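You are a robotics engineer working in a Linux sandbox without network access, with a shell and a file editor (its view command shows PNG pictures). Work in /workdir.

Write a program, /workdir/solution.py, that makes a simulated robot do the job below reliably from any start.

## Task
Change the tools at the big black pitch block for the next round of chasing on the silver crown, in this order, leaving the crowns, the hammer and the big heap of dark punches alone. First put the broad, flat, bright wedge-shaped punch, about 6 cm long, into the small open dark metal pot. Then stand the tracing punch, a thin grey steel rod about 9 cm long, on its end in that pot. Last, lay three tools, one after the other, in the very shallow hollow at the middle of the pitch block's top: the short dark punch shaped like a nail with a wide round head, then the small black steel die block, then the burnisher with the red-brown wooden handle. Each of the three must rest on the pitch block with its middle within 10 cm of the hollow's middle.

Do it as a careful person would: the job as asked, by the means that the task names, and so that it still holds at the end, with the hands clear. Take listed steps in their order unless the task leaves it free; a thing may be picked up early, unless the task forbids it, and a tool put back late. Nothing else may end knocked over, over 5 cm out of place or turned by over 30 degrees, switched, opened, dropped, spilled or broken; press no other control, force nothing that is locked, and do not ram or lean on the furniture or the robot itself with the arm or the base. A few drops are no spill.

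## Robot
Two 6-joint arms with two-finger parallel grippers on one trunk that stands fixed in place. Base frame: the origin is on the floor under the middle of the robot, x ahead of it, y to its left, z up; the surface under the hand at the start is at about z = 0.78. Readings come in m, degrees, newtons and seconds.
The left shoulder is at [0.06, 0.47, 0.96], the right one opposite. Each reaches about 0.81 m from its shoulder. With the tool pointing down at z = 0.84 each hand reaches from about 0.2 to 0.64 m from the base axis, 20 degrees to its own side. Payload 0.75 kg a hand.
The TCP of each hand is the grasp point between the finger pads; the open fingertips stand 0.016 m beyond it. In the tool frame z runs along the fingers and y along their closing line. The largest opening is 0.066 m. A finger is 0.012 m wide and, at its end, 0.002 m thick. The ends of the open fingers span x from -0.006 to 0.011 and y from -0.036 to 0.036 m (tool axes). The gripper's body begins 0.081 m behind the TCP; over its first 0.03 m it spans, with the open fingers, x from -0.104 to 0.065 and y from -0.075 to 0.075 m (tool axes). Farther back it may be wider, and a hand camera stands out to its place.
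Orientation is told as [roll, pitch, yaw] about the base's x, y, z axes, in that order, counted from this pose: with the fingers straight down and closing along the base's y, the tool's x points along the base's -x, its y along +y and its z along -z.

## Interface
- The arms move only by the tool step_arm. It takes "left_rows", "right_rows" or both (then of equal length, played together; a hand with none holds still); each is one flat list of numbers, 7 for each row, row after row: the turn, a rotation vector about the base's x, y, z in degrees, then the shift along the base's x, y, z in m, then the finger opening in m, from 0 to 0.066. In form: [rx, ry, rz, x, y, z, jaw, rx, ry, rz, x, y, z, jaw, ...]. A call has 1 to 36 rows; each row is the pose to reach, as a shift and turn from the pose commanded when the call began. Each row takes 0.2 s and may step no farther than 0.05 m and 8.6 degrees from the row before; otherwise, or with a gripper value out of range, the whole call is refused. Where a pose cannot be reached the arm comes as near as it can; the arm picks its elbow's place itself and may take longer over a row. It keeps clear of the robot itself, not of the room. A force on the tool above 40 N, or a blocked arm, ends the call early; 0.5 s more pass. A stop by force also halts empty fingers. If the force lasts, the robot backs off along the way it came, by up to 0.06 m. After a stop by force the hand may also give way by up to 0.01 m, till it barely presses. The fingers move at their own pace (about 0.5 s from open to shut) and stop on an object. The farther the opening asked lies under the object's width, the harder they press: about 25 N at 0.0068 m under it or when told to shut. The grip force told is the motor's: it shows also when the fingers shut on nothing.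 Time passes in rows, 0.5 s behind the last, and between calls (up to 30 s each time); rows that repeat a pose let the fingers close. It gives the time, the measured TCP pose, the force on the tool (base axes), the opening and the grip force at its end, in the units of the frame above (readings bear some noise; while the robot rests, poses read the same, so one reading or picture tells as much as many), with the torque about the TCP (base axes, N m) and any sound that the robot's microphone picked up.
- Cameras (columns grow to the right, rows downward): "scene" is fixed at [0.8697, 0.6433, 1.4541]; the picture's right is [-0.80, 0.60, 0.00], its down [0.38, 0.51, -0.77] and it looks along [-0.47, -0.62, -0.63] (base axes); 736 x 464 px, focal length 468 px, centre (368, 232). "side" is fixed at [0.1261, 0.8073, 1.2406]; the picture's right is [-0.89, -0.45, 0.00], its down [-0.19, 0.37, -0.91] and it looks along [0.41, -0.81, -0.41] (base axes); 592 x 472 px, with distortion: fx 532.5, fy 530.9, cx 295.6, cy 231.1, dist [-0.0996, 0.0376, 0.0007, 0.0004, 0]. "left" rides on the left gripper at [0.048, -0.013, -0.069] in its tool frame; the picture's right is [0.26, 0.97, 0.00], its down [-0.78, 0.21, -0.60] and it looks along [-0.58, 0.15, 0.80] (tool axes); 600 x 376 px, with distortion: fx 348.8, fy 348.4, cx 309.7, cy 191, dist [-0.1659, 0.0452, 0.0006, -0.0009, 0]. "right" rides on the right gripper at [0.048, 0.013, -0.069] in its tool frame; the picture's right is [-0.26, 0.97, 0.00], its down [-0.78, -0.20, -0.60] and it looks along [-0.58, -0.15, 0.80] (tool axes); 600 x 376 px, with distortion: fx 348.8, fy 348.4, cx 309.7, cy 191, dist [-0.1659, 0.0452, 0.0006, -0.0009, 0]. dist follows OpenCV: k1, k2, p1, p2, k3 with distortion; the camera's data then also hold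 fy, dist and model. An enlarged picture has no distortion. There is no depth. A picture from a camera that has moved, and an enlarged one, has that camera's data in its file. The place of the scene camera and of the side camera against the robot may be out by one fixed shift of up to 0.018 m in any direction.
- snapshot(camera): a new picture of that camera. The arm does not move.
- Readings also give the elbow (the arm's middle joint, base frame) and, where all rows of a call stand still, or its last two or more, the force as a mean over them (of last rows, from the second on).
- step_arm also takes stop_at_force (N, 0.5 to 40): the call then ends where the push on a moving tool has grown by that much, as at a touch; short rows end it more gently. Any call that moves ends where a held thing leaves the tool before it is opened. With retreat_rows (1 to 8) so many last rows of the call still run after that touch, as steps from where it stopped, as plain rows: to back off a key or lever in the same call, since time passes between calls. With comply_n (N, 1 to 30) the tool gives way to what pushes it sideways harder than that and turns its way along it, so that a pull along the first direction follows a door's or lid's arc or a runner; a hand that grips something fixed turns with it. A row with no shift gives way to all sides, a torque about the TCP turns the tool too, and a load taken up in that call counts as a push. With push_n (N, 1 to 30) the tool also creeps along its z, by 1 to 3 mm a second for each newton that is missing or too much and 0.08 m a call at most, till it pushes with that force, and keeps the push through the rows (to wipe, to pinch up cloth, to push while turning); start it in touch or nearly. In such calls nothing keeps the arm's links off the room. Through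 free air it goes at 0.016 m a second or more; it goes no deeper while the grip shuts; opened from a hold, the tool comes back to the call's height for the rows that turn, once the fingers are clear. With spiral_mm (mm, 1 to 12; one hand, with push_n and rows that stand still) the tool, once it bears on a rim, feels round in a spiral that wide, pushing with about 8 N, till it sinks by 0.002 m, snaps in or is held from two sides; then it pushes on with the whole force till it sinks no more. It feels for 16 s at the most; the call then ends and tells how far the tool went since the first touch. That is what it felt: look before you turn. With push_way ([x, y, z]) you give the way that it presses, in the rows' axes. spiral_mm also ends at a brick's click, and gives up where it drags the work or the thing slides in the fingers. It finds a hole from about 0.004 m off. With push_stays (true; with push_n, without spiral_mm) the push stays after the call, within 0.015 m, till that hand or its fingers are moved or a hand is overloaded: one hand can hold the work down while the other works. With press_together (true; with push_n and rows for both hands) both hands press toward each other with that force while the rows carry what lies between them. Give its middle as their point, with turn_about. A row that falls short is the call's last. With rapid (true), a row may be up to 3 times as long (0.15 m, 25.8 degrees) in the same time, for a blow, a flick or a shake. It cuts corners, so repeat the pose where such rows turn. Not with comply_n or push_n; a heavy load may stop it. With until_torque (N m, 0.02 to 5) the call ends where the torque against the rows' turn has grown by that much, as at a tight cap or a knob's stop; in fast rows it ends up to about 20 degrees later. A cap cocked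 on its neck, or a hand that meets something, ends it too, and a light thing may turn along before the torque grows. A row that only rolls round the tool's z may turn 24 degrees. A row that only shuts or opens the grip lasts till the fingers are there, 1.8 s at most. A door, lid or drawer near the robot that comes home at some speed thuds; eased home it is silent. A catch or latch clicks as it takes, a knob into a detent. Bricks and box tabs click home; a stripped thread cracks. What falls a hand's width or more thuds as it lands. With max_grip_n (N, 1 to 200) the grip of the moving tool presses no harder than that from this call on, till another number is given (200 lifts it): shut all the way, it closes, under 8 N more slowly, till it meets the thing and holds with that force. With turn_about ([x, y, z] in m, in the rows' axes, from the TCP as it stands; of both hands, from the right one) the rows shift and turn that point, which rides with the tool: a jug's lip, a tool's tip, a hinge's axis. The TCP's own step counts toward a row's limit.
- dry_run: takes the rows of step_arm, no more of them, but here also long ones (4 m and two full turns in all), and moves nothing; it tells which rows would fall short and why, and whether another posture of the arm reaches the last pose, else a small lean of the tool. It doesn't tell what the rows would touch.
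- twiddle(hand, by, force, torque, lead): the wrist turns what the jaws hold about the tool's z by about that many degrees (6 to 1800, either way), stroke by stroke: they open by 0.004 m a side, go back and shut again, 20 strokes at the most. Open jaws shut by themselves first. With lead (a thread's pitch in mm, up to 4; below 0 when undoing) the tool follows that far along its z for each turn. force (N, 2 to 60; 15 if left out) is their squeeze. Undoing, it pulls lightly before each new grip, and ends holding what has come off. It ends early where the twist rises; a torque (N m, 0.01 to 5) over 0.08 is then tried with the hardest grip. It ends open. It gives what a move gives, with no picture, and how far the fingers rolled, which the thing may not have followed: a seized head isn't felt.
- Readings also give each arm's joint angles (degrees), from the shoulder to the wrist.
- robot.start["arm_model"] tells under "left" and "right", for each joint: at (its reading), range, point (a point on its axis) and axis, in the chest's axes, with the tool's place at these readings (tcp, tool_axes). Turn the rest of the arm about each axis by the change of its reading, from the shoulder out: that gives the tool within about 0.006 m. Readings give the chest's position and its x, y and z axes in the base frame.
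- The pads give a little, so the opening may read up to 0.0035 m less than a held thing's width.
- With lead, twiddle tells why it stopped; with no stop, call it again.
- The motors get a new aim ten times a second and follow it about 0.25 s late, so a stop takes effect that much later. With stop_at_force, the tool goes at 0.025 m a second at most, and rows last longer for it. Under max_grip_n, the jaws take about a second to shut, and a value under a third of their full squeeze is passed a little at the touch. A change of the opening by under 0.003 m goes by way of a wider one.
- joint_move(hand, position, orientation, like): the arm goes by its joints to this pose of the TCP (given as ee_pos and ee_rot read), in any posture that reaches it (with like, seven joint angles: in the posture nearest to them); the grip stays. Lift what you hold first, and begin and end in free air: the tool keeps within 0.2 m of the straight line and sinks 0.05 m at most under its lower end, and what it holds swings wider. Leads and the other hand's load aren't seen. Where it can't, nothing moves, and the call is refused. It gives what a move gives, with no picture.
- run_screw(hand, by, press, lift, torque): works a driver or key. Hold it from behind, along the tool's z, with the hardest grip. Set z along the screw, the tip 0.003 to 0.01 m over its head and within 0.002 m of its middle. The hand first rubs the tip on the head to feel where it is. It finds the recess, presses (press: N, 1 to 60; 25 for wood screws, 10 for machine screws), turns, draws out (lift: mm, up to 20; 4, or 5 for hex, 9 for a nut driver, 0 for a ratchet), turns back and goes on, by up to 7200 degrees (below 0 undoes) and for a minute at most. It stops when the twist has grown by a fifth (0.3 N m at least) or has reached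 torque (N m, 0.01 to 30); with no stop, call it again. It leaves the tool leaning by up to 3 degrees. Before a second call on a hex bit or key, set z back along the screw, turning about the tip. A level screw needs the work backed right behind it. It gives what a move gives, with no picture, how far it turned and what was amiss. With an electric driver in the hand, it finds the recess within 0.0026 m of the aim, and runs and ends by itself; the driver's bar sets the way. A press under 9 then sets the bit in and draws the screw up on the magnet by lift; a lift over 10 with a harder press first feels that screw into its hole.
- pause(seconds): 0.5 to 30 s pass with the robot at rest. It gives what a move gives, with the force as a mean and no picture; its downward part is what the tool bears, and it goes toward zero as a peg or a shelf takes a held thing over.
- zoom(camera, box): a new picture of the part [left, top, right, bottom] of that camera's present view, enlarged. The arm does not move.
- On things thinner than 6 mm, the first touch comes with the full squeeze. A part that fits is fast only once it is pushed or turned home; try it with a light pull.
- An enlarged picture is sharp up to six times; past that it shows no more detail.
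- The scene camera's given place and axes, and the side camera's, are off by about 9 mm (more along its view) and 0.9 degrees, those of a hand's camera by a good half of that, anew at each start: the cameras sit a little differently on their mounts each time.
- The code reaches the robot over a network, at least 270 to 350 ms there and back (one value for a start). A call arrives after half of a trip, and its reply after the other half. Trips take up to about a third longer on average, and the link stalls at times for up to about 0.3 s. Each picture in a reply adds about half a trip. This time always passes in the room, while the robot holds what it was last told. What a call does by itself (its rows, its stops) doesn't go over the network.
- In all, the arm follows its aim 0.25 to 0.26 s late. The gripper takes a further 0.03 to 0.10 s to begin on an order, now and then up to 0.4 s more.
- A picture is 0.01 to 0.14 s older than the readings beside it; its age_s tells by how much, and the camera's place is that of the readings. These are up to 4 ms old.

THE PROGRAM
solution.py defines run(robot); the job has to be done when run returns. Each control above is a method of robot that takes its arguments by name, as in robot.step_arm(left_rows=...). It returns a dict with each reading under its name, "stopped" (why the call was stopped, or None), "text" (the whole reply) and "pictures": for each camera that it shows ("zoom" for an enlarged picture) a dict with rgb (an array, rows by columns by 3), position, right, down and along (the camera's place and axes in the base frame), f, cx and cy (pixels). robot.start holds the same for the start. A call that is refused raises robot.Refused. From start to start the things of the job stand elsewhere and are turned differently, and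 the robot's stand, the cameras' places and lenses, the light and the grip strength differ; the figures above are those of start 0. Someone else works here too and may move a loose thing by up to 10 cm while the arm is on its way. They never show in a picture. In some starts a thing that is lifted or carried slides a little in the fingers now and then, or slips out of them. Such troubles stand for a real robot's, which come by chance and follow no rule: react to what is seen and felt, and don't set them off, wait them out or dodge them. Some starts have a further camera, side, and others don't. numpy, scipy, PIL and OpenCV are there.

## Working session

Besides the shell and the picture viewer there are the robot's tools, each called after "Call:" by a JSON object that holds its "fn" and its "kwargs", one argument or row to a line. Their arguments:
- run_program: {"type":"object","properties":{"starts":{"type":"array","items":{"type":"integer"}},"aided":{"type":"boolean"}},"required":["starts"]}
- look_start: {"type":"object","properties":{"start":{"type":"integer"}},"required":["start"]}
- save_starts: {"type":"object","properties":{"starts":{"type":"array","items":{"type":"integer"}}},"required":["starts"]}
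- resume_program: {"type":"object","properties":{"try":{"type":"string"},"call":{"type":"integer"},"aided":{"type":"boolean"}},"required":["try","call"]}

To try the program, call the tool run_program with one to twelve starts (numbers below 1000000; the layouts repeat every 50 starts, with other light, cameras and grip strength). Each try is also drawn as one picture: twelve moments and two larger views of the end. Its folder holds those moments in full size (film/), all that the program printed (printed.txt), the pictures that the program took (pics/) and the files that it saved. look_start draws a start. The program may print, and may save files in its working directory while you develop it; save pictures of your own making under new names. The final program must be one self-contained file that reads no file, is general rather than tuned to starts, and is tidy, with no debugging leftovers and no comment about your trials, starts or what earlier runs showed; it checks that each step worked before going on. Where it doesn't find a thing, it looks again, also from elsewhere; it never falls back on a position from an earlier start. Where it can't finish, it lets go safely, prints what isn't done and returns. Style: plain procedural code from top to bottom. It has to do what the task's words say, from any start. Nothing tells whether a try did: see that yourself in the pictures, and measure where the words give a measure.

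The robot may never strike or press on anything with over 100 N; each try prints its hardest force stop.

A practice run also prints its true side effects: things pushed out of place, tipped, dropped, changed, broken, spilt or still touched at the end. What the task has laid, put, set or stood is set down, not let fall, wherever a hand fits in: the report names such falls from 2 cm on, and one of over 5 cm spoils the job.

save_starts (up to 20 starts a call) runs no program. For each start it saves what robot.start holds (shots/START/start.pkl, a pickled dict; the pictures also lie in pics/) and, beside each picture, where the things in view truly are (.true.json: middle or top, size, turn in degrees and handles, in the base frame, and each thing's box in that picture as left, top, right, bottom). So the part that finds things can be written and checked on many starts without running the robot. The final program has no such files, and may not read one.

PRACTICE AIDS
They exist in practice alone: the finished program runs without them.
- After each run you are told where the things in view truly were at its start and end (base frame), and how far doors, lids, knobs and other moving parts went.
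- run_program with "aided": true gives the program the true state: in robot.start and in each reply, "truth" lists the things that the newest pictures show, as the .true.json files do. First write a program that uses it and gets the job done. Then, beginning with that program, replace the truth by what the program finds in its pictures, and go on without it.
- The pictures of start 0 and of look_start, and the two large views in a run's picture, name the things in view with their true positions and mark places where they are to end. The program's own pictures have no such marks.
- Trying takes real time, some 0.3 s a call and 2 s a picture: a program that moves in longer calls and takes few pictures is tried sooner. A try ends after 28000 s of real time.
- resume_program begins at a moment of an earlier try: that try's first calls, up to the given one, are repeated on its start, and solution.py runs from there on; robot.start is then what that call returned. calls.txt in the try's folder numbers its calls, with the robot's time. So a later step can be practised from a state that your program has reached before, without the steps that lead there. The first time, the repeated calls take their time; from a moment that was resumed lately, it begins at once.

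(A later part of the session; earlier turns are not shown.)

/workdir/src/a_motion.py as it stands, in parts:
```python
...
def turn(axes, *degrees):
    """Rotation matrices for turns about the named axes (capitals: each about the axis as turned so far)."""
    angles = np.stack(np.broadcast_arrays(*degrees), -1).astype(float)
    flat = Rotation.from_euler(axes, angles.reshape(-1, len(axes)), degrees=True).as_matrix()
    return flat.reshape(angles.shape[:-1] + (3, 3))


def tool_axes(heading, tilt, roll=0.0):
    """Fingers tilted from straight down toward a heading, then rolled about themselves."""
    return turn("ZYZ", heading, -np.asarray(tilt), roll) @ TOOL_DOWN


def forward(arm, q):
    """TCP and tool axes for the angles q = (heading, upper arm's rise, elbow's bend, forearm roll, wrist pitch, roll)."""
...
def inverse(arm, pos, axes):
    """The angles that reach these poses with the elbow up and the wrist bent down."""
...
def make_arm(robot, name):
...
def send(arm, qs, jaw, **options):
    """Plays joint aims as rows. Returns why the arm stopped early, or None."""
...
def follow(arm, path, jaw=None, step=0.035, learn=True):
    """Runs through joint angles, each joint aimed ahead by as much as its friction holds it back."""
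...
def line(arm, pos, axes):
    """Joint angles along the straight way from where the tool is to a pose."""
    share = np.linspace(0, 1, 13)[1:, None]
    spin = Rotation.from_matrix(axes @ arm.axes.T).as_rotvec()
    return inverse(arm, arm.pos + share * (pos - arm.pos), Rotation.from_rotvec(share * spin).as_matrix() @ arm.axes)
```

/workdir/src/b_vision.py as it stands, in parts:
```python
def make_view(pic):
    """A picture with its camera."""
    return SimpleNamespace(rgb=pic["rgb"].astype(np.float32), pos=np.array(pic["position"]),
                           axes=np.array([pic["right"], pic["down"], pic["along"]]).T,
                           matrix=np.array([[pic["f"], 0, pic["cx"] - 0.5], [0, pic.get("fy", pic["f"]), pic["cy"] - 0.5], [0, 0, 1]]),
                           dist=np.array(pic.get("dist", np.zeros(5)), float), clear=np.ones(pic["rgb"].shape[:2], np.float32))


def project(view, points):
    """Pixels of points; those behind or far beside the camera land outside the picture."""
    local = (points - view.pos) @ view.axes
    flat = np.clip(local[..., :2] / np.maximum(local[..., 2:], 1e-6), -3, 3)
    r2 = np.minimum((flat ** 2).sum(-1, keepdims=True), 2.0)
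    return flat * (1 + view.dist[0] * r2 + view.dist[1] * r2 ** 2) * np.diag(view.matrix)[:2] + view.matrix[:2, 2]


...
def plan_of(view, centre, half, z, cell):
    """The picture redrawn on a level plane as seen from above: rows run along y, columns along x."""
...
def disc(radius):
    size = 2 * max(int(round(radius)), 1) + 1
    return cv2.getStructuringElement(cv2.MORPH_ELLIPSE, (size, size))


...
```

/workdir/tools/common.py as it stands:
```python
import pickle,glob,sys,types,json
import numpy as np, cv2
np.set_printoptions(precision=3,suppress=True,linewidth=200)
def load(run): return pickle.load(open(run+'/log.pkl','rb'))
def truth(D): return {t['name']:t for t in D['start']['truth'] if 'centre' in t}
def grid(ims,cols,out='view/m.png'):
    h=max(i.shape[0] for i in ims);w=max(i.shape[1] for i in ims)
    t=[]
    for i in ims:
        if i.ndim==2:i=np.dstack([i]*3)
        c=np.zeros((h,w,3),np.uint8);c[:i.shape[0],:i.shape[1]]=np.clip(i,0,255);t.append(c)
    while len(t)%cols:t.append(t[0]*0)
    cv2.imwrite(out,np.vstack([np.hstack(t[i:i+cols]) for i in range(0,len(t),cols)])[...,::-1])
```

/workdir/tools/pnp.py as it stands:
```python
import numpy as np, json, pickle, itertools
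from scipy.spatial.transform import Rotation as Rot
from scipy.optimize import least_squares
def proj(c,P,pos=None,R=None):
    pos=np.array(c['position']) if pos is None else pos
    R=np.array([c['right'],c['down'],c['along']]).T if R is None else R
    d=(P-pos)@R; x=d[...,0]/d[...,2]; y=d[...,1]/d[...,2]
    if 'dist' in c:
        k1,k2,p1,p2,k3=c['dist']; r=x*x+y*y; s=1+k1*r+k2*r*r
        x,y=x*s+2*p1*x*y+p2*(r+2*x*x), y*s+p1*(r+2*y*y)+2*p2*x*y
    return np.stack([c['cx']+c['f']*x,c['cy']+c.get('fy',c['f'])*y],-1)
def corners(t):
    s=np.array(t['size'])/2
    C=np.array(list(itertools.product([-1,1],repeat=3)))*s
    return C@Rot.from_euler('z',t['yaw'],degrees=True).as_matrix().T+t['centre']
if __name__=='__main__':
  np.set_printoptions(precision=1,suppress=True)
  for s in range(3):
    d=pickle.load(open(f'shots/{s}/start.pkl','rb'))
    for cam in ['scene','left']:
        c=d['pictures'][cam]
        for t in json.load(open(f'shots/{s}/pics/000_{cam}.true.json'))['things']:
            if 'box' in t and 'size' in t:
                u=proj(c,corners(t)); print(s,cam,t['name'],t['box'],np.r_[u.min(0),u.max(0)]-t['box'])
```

```bash
cd /workdir
cat > tools/an11.py <<'E'
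import sys;sys.path.insert(0,'tools')
from common import *
exec(open('src/a_motion.py').read())
arm=SimpleNamespace(shoulder=np.array([.06,.47,.96]),links=np.array([.3059,.3,.1998]))
img=np.full((760,1500,3),255,np.uint8)
cols=[(255,0,0),(0,160,0),(0,0,255),(200,160,0),(200,0,200),(0,180,180)]
for ri,run in enumerate(sorted(glob.glob('runs/004_start*'))):
    D=load(run)
    mv=[l for l in D['log'] if l['kind']=='move' and l['h']=='left']
    for l in mv:
        q=l['q'];dq=q-l['q0'];lead=l['qs']-q
        big=l['sub']=='j' and np.abs(l['qt']-l['q0']).max()>40
        p,A=forward(arm,q);rad=turn('z',q[0])[:,0];c=A[:,2]@rad
        a=np.cos(np.radians(q[1]));b=np.cos(np.radians(q[2]-q[1]))
        X=[a,(a+.6*b+.2*c)/1.6,(b+.35*c)/1.3,c,c,c]
        for j in range(6):
            d=dq[j]
            if j==1 and big: d=dq[1]-25
            if abs(d)<.4: continue
            x=int(j%3*500+60+X[j]*400);y=int(j//3*380+190-lead[j]*50)
            cv2.circle(img,(x,y),4,cols[ri],-1 if d>0 else 1)
for j in range(6):
    for k in range(-3,4): cv2.line(img,(j%3*500+10,j//3*380+190-k*50),(j%3*500+490,j//3*380+190-k*50),(200,200,200) if k else (0,0,0))
    for k in (0,1): cv2.line(img,(j%3*500+60+k*400,j//3*380+20),(j%3*500+60+k*400,j//3*380+360),(200,200,200))
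grid([img],1)
E
python3 tools/an11.py
cat > tools/an12.py <<'E'
import sys;sys.path.insert(0,'tools')
from common import *
from pnp import corners
exec(open('src/a_motion.py').read());exec(open('src/b_vision.py').read())
# scene views corrected with true boxes, then carved
views=[]
for s in range(20):
  d=pickle.load(open(f'shots/{s}/start.pkl','rb'))
  for cam in('scene','side'):
    v=make_view(d['pictures'][cam]);th=json.load(open(f'shots/{s}/pics/000_{cam}.true.json'))['things']
    hol=[t for t in json.load(open(f'shots/{s}/pics/000_scene.true.json'))['things'] if t['name']=='pitch block hollow']
    if not hol: continue
    hol=np.array(hol[0]['top'])
    H,W=v.clear.shape
    O=[(np.array(t['centre']),(np.array(t['box'][:2])+t['box'][2:])/2-.5) for t in th if 'box' in t and t['name'] in('broad punch','tracing punch','doming punch','steel die block','burnisher','punch pot','scale tare button') and t['box'][3]<H-2 and t['box'][2]<W-2 and min(t['box'])>2]
    if len(O)<5: continue
    p0,A0=v.pos.copy(),v.axes.copy()
    def f(x):
        v.pos=p0+x[:3];v.axes=Rotation.from_rotvec(x[3:]).as_matrix()@A0
        return np.r_[np.concatenate([project(v,P)-u for P,u in O]),x[:3]/.01,x[3:]/.015]
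    r=least_squares(f,np.zeros(6),loss='soft_l1',f_scale=.5);f(r.x)
    v.pos=v.pos-[hol[0],hol[1],0];views.append(v)
print(len(views))
ims=[];R={}
for z in(.785,.80,.815,.83,.84,.85,.857):
    vote=0;n=0
    for v in views:
        p=plan_of(v,(0,0),.33,z,.002);g=p.rgb.mean(-1)
        vote=vote+((g>.62*np.percentile(v.rgb.mean(-1),90))&p.clear)
    m=(vote<=1).astype(np.uint8);m=cv2.morphologyEx(m,cv2.MORPH_CLOSE,disc(5))
    lab,_=ndimage.label(m);m=lab==lab[165,165]
    rs=np.arange(0,.32,.001);R[z]=[rs[np.argmin(np.r_[ndimage.map_coordinates(m*1.,[165+rs*np.sin(a)/.002,165+rs*np.cos(a)/.002],order=1)[:-1]>.5,False])] for a in np.radians(np.arange(0,360,10))]
    print(z,(np.array(R[z])*1000).round().astype(int).tolist(), (np.argwhere(m).mean(0)[::-1]-165)*2)
    ims.append(np.clip(vote*25,0,255))
v=max(views,key=lambda v:-v.axes[2,2]);ims.append(plan_of(v,(0,0),.33,.845,.002).rgb)
grid(ims,4,'view/m2.png')
E
python3 tools/an12.py
```

```text
40
0.785 [31, 29, 29, 32, 197, 201, 208, 217, 227, 243, 259, 273, 269, 257, 245, 241, 246, 253, 319, 319, 319, 319, 316, 308, 293, 278, 270, 248, 219, 173, 131, 115, 114, 212, 33, 32] [-75.776 -22.557]
0.8 [203, 201, 36, 34, 41, 58, 208, 217, 227, 237, 257, 273, 271, 255, 247, 246, 248, 257, 263, 319, 319, 315, 312, 302, 291, 276, 266, 233, 203, 142, 134, 105, 96, 108, 115, 205] [-77.458 -17.174]
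0.815 [199, 196, 191, 190, 81, 197, 206, 215, 226, 235, 238, 270, 268, 252, 242, 235, 245, 255, 267, 319, 319, 311, 304, 297, 283, 272, 259, 204, 183, 144, 110, 99, 83, 82, 91, 112] [-78.107  -9.612]
0.83 [65, 117, 180, 183, 114, 103, 198, 207, 219, 201, 229, 253, 250, 238, 231, 227, 231, 237, 247, 280, 319, 295, 282, 278, 265, 249, 236, 168, 150, 132, 101, 86, 75, 79, 104, 62] [-86.397  -5.118]
0.84 [69, 71, 82, 159, 156, 176, 183, 185, 201, 197, 211, 231, 231, 226, 219, 215, 220, 226, 235, 278, 319, 275, 267, 252, 138, 214, 196, 147, 125, 115, 98, 82, 72, 66, 64, 77] [-91.028   2.095]
0.85 [59, 87, 81, 82, 143, 145, 147, 154, 158, 169, 180, 200, 221, 211, 205, 205, 207, 221, 233, 274, 319, 270, 242, 216, 189, 178, 164, 115, 103, 99, 86, 77, 71, 85, 59, 58] [-103.843    1.53 ]
0.857 [57, 61, 72, 108, 119, 143, 155, 134, 133, 169, 162, 176, 202, 201, 196, 198, 212, 221, 227, 273, 304, 250, 218, 190, 120, 126, 120, 99, 81, 79, 80, 74, 64, 60, 62, 76] [-107.571    6.267]
```

View /workdir/view/m.png

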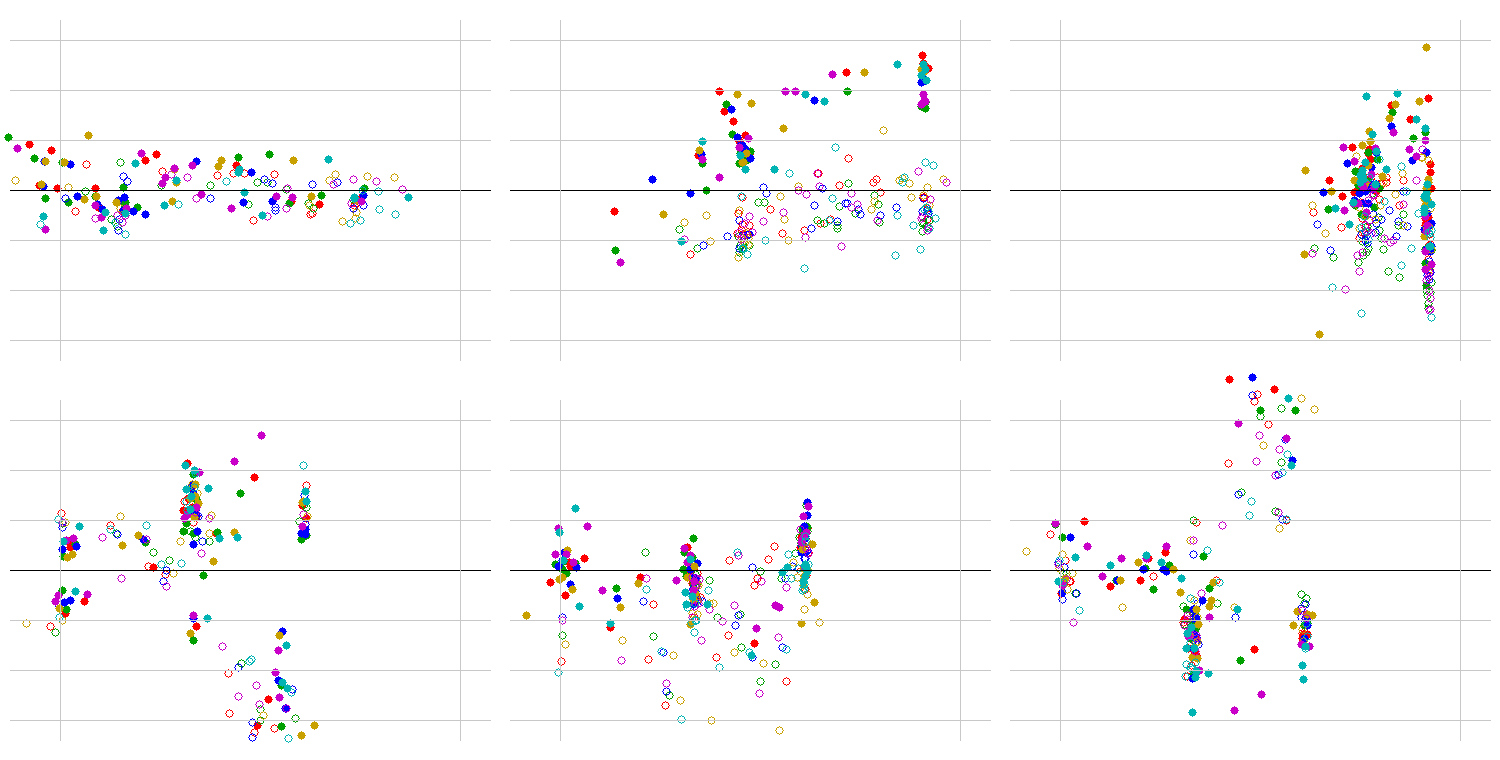

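View /workdir/view/m2.png

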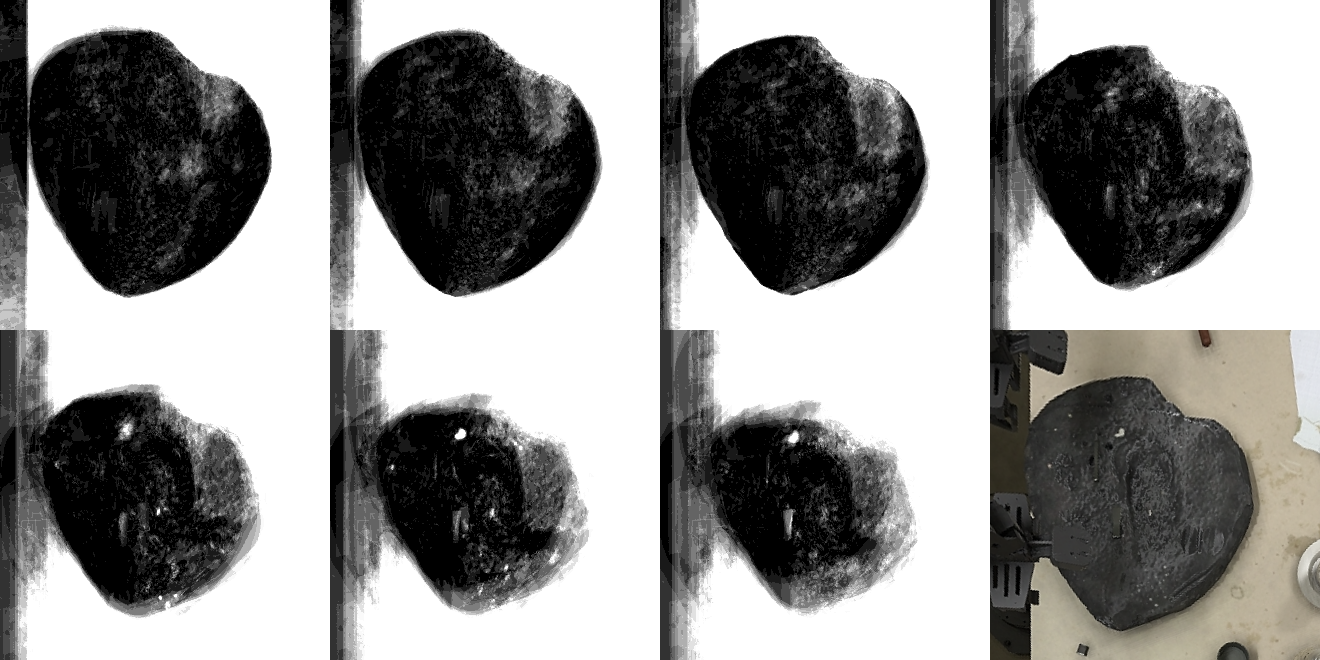

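```bash
cd /workdir; cat > exp/e2.py <<'E'
import pickle
def run(robot):
    np.set_printoptions(precision=2,suppress=True,linewidth=200)
    L,Rr=make_arm(robot,'left'),make_arm(robot,'right')
    r=robot.joint_move(hand='left',position=robot.start['left_ee_pos'],orientation=robot.start['left_ee_rot'])
    print(r['text'].split('\n')[:4])
    log=[]
    def goj(arm,p,R,jaw=None):
        q=inverse(arm,np.array(p),R)
        s=np.linspace(0,1,25)[1:,None]
        path=arm.q+s*(q-arm.q)
        follow(arm,path,jaw)
        return q
    goj(Rr,[0.35,-0.42,1.05],tool_axes(0,0))
    for base,R in (([0.42,0.38,0.95],tool_axes(-20,20)),([0.53,0.03,0.97],tool_axes(-55,38))):
        q=goj(L,base,R)
        for k in [1,2,3,4,3,2,1,0,-1,-2,-3,-4,-3,-2,-1,0,1,2,3,4,-4,4,-4]:
            a=q+k*np.array([1,1,1,1,1,1.])*0.9
            send(L,np.array([(a+L.sent_q)/2,a,a]),0.066)
            log.append((k,L.sent_q-L.q,L.q.copy()))
        print('base',q)
        for k,l,qq in log[-23:]: print(k,l)
    # touch
    R=tool_axes(-20,30)
    goj(L,[0.38,0.50,0.87],R)
    for z in np.arange(0.82,0.775,-0.004):
        follow(L,line(L,np.array([0.38,0.50,z]),R),learn=z>0.805,jaw=0.03)
        print('touch %.3f'%z,(L.pos-[0.38,0.5,z])*1000,L.reply['left_ft_force'],L.reply['left_wrist_torque'],L.sent_q-L.q)
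    goj(L,[0.38,0.50,0.87],R)
    sc=robot.start['pictures']['scene']
    out=[]
    for R in (tool_axes(-60,0),tool_axes(30,0),tool_axes(-15,0)):
        goj(L,[0.45,0.25,0.97],R,0.02)
        d=L.pos+[0,0,.08]-sc['position'];u=np.array([d@sc['right'],d@sc['down']])/(d@sc['along'])*sc['f']+[sc['cx'],sc['cy']]
        z=robot.zoom(camera='scene',box=[int(u[0]-130),int(max(u[1]-82,0)),int(u[0]+130),int(u[1]+82)])
        out.append((z['pictures']['zoom'],L.pos,L.axes))
    pickle.dump(out,open('grip.pkl','wb'))
E
cat src/a_motion.py exp/e2.py > solution.py
```

```text
(no output)
```

Call:
{"fn": "run_program", "kwargs": {
  "starts": [19]
}}

```text
start 19: the program crashed; ended at 72 s after 48 calls; force stops 0; side effects: none; picture: runs/005_start19/film.png
truly, at the start (base frame, m): broad punch middle [0.48, 0.08, 0.854], turned -90.0 degrees; punch pot middle [0.559, 0.382, 0.807], turned 128.0 degrees; tracing punch middle [0.44, -0.04, 0.854], turned -90.0 degrees; punch pot top [0.559, 0.382, 0.784], turned 128.0 degrees; doming punch middle [0.463, 0.38, 0.785], turned 166.0 degrees; pitch block hollow top [0.555, 0.022, 0.842], turned 90.0 degrees; steel die block middle [0.405, 0.403, 0.788], turned 132.0 degrees; burnisher middle [0.626, -0.434, 0.788], turned 1.0 degrees; pitch block middle [0.518, 0.023, 0.819], turned 90.0 degrees; silver offcut middle [0.544, 0.055, 0.843], turned 90.0 degrees; scale tare button middle [0.594, 0.535, 0.799], slid to -0.0 (shut 0.0, open 0.002)
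truly, at the end (base frame, m): broad punch middle [0.48, 0.08, 0.854], turned -90.0 degrees; punch pot middle [0.559, 0.382, 0.807], turned 128.0 degrees; tracing punch middle [0.44, -0.04, 0.854], turned -90.0 degrees; punch pot top [0.559, 0.382, 0.784], turned 128.0 degrees; doming punch middle [0.463, 0.38, 0.785], turned 166.0 degrees; pitch block hollow top [0.555, 0.022, 0.842], turned 90.0 degrees; steel die block middle [0.405, 0.403, 0.788], turned 132.0 degrees; burnisher middle [0.626, -0.434, 0.788], turned 1.0 degrees; silver offcut middle [0.544, 0.055, 0.843], turned 90.0 degrees; pitch block middle [0.518, 0.023, 0.819], turned 90.0 degrees; silver crown middle [0.93, 0.16, 0.853], turned -90.0 degrees; silver offering plate middle [0.93, 0.16, 0.788], turned -90.0 degrees
truly, parts that move: scale tare button slides from 0 (shut) to 2 (open) mm: -0 at the start, -0 to -0 on the way, -0 at the end; middle left upper drawer slides from 0 (shut) to 340 (open) mm: 0 at the start, 0 to 0 on the way, 0 at the end
['clock: 0.9', 'left_ee_pos: [0.4033, 0.3146, 1.073]', 'left_ee_rot: [0.4, 0.6, 0.0]', 'left_ft_force: [-0.5, -1.2, 3.8]']
base [-12.71  84.11 109.03  -3.5   45.28   9.33]
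1 [ 0.37  0.93  0.25  0.14 -0.04  0.51]
2 [0.21 1.6  0.   0.36 0.27 0.06]
3 [ 0.24  1.63 -0.01 -0.04  0.13  0.47]
4 [ 0.11  1.64  0.07  0.36  0.31 -0.1 ]
3 [ 0.01  0.75 -0.49 -0.18 -0.34  0.15]
2 [-0.12  0.05 -0.78 -0.15 -0.22  0.11]
1 [-0.22  0.02 -0.67 -0.02 -0.5  -0.51]
0 [-0.13  0.09 -0.64 -0.24 -0.35 -0.08]
-1 [-0.33 -0.09 -0.83  0.18 -0.28 -0.69]
-2 [-0.26  0.14 -0.7   0.08 -0.2  -0.64]
-3 [-0.13  0.18 -0.77 -0.39 -0.03 -0.01]
-4 [-0.21  0.26 -0.53 -0.21 -0.56  0.05]
-3 [ 0.07  1.19 -0.11  0.13  0.28 -0.23]
-2 [ 0.25  1.56 -0.13 -0.1   0.2   0.31]
-1 [-0.    1.65 -0.01  0.39  0.04 -0.3 ]
0 [0.07 1.58 0.03 0.09 0.02 0.03]
1 [-0.06  1.61  0.06  0.47 -0.02 -0.55]
2 [ 0.15  1.53 -0.07  0.03  0.22  0.03]
3 [ 0.3   1.69  0.03  0.12  0.14 -0.06]
4 [0.21 1.68 0.   0.29 0.41 0.14]
-4 [-0.27 -0.06 -1.02 -0.18 -0.31 -0.23]
4 [-0.17  1.88 -0.03  0.4   0.46 -0.41]
-4 [-0.24  0.16 -1.2  -0.15  0.4  -0.19]
Traceback (most recent call last):
  File "solution.py", line 144, in run
    send(L,np.array([(a+L.sent_q)/2,a,a]),0.066)
    ~~~~^^^^^^^^^^^^^^^^^^^^^^^^^^^^^^^^^^^^^^^^
  File "solution.py", line 84, in send
    reply = arm.robot.step_arm(**{arm.name + "_rows": rows.ravel().tolist()}, **options)
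Refused: row 1 steps farther than a row can; nothing moved
```

```bash
cd /workdir; head -66 runs/005_start19/printed.txt | cut -c1-170 | head -0; python3 - <<'E'
import sys;sys.path.insert(0,'tools')
from common import *
exec(open('src/a_motion.py').read());exec(open('src/b_vision.py').read())
ims=[]
for pic,pos,ax in pickle.load(open(sorted(glob.glob('runs/*_start19/grip.pkl'))[-1],'rb')):
    v=make_view(pic);im=(np.sqrt(v.rgb/255)*255).astype(np.uint8).copy()
    for z in(-.081,-.111):
        P=np.array([[-.104,-.075,z],[.065,-.075,z],[.065,.075,z],[-.104,.075,z]])@ax.T+pos
        cv2.polylines(im,[project(v,P).astype(np.int32)],True,(255,0,0) if z>-.1 else (255,160,0))
    for p in([0.0025,.01,.016],[0.0025,-.01,.016],[.048,-.013,-.069]):
        cv2.circle(im,tuple(int(x) for x in project(v,ax@p+pos)),3,(0,255,0),-1)
    ims.append(im[:,100:640])
grid(ims,3)
E
```

```text
Traceback (most recent call last):
  File "<stdin>", line 5, in <module>
IndexError: list index out of range
```

View /workdir/view/m.png

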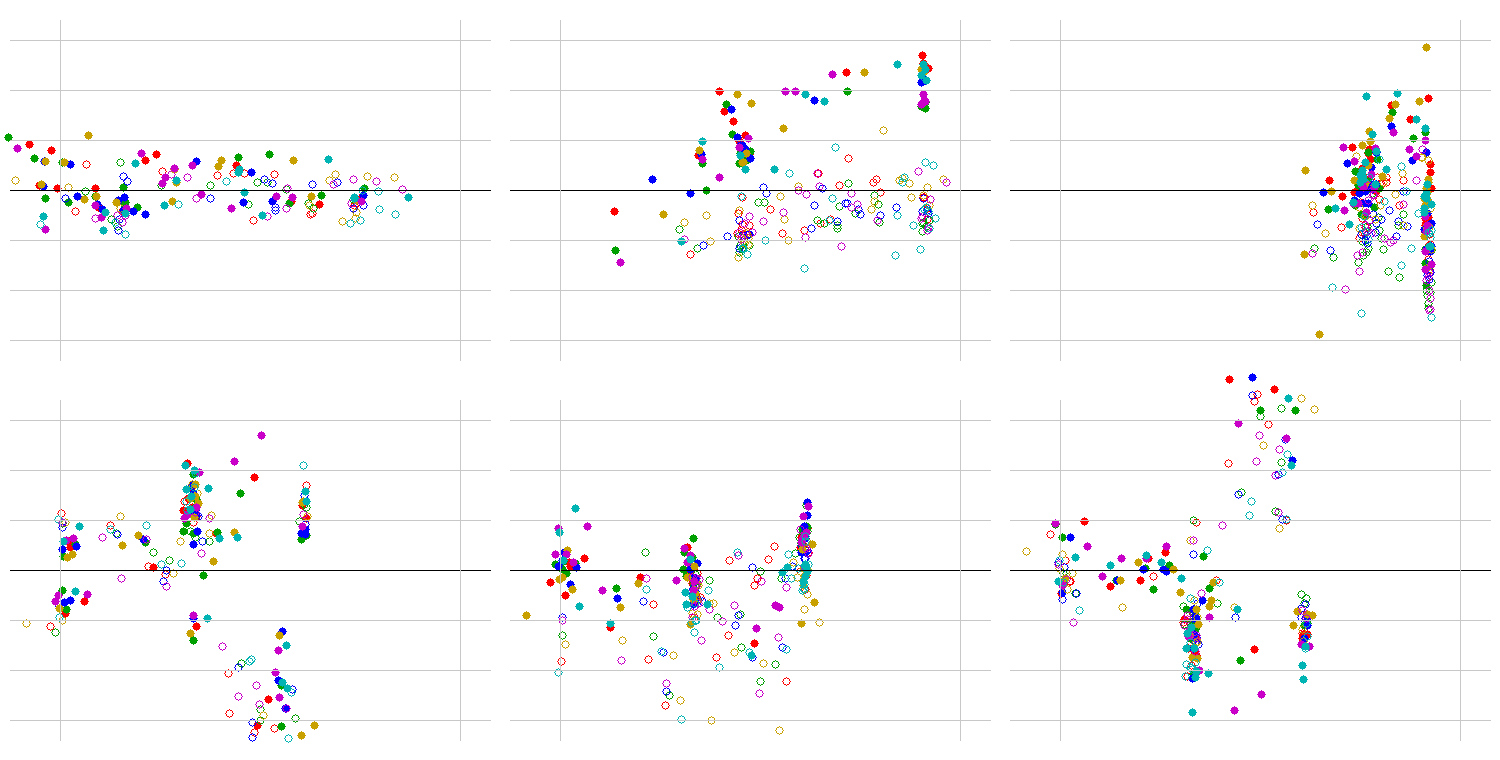

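```bash
cd /workdir; ls; ls src exp tools runs; cat src/a_motion.py
```

```text
exp
obs.pkl
pics
runs
shots
solution.py
src
start0
tools
view
exp:
e1.py
e2.py

runs:
002_start0
003_start0
003_start3
003_start4
004_start0
004_start1
004_start12
004_start2
004_start7
004_start9
005_start19

src:
a_motion.py
b_vision.py

tools:
an1.py
an10.py
an11.py
an12.py
an2.py
an3.py
an4.py
an5.py
an6.py
an7.py
an8.py
an9.py
common.py
kin.py
mont.py
pnp.py
summ.py
from types import SimpleNamespace

import cv2
import numpy as np
from scipy import ndimage
from scipy.optimize import least_squares, minimize
from scipy.spatial.transform import Rotation

UP = np.array([0.0, 0.0, 1.0])
TOOL_DOWN = np.diag([-1.0, 1.0, -1.0])
TOOL_AHEAD = np.array([[0.0, 0.0, 1.0], [0.0, 1.0, 0.0], [-1.0, 0.0, 0.0]])
JAW_OPEN = 0.066


def turn(axes, *degrees):
    """Rotation matrices for turns about the named axes (capitals: each about the axis as turned so far)."""
    angles = np.stack(np.broadcast_arrays(*degrees), -1).astype(float)
    flat = Rotation.from_euler(axes, angles.reshape(-1, len(axes)), degrees=True).as_matrix()
    return flat.reshape(angles.shape[:-1] + (3, 3))


def tool_axes(heading, tilt, roll=0.0):
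    """Fingers tilted from straight down toward a heading, then rolled about themselves."""
    return turn("ZYZ", heading, -np.asarray(tilt), roll) @ TOOL_DOWN


def forward(arm, q):
    """TCP and tool axes for the angles q = (heading, upper arm's rise, elbow's bend, forearm roll, wrist pitch, roll)."""
    q = np.asarray(q)
    upper = turn("ZY", q[..., 0], -q[..., 1])
    fore = turn("ZY", q[..., 0], q[..., 2] - q[..., 1])
    axes = fore @ turn("XYX", q[..., 3], q[..., 4], q[..., 5]) @ TOOL_AHEAD
    return arm.shoulder + arm.links[0] * upper[..., 0] + arm.links[1] * fore[..., 0] + arm.links[2] * axes[..., 2], axes


def inverse(arm, pos, axes):
    """The angles that reach these poses with the elbow up and the wrist bent down."""
    upper, fore, hand = arm.links
    wrist = pos - hand * axes[..., 2] - arm.shoulder
    span = np.linalg.norm(wrist, axis=-1)
    heading = np.degrees(np.arctan2(wrist[..., 1], wrist[..., 0]))
    bend = np.arccos(np.clip((span ** 2 - upper ** 2 - fore ** 2) / (2 * upper * fore), -1, 1))
    rise = np.degrees(np.arcsin(wrist[..., 2] / span) + np.arctan2(fore * np.sin(bend), upper + fore * np.cos(bend)))
    bend = np.degrees(bend)
    m = np.swapaxes(turn("ZY", heading, bend - rise), -1, -2) @ axes @ TOOL_AHEAD.T
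    wrist_angles = np.degrees([np.arctan2(m[..., 1, 0], -m[..., 2, 0]), np.arccos(np.clip(m[..., 0, 0], -1, 1)),
                               np.arctan2(m[..., 0, 1], m[..., 0, 2])])
    return np.stack([heading, rise, bend, *wrist_angles], -1)


JOINT_LOW = np.array([-120.0, 12.0, 16.0, -125.0, 14.0, -170.0])
JOINT_HIGH = np.array([120.0, 150.0, 150.0, 125.0, 121.0, 170.0])


def joint_margin(q):
    return np.minimum(q - JOINT_LOW, JOINT_HIGH - q).min(-1)


def read_arm(arm, reply):
    arm.pos = np.array(reply[arm.name + "_ee_pos"])
    arm.axes = turn("xyz", *reply[arm.name + "_ee_rot"]) @ TOOL_DOWN
    arm.q = inverse(arm, arm.pos, arm.axes)
    arm.width = reply[arm.name + "_grip_width"]


def make_arm(robot, name):
    model = robot.start["arm_model"][name]
    shoulder, elbow, wrist = (np.array(model["point"][i]) for i in (1, 3, 5))
    links = np.linalg.norm([elbow - shoulder, wrist - elbow, model["tcp"] - wrist], axis=1)
    arm = SimpleNamespace(robot=robot, name=name, shoulder=shoulder + robot.start["chest position"], links=links,
                          jaw=JAW_OPEN, lead={1: np.array([0.3, 1.8, 0.5, 0.8, 0.3, 0.2]), -1: np.array([-0.3, 0.6, -1.3, -0.8, -0.9, -0.2])})
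    read_arm(arm, robot.start)
    arm.sent = arm.pos, arm.axes
    arm.sent_q = arm.q.copy()
    return arm


def send(arm, qs, jaw, **options):
    """Plays joint aims as rows. Returns why the arm stopped early, or None."""
    for first in range(0, len(qs), 36):
        pos, axes = forward(arm, qs[first:first + 36])
        spin = Rotation.from_matrix(axes @ arm.sent[1].T).as_rotvec(degrees=True)
        rows = np.c_[spin, pos - arm.sent[0], np.full(len(pos), jaw)]
        reply = arm.robot.step_arm(**{arm.name + "_rows": rows.ravel().tolist()}, **options)
        read_arm(arm, reply)
        arm.reply = reply
        arm.jaw = jaw
        if reply["stopped"]:
            arm.sent, arm.sent_q = (arm.pos, arm.axes), arm.q.copy()
            return reply["stopped"]
        arm.sent, arm.sent_q = (pos[-1], axes[-1]), qs[first:first + 36][-1]
    return None


def follow(arm, path, jaw=None, step=0.035, learn=True):
    """Runs through joint angles, each joint aimed ahead by as much as its friction holds it back."""
    aims, lead, at = [arm.sent_q], arm.sent_q - arm.q, arm.q.copy()
    way = np.zeros(6)
    for q in path:
        moving = np.abs(q - at) > 0.08
        way = np.where(moving, np.sign(q - at), way)
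        at = np.where(moving, q, at)
        lead = np.where(way > 0, arm.lead[1], np.where(way < 0, arm.lead[-1], lead))
        aims.append(at + lead)
    aims = np.array(aims)
    pos, axes = forward(arm, aims)
    spin = np.degrees(Rotation.from_matrix(axes[1:] @ np.swapaxes(axes[:-1], 1, 2)).magnitude())
    cost = np.max([np.linalg.norm(np.diff(pos, axis=0), axis=1) / step, spin / 7.0, np.abs(np.diff(aims, axis=0)).max(1) / 9.0], 0)
    time = np.r_[0, np.cumsum(cost + 1e-6)]
    ticks = np.linspace(0, time[-1], int(time[-1]) + 2)[1:]
    rows = np.array([np.interp(ticks, time, aims[:, j]) for j in range(6)]).T
    before = arm.q.copy()
    stopped = send(arm, np.r_[rows, rows[-1:]], arm.jaw if jaw is None else jaw)
    if learn and not stopped:
        last_leg = np.abs(at - path[max(len(path) * 2 // 3 - 1, 0)]) if len(path) > 2 else np.abs(at - before)
        for j in np.flatnonzero((np.abs(arm.q - before) > 0.25) & (way * (arm.q - before) > 0)):
            arm.lead[int(way[j])][j] = arm.sent_q[j] - arm.q[j]
    return stopped


def line(arm, pos, axes):
    """Joint angles along the straight way from where the tool is to a pose."""
    share = np.linspace(0, 1, 13)[1:, None]
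    spin = Rotation.from_matrix(axes @ arm.axes.T).as_rotvec()
    return inverse(arm, arm.pos + share * (pos - arm.pos), Rotation.from_rotvec(share * spin).as_matrix() @ arm.axes)
```

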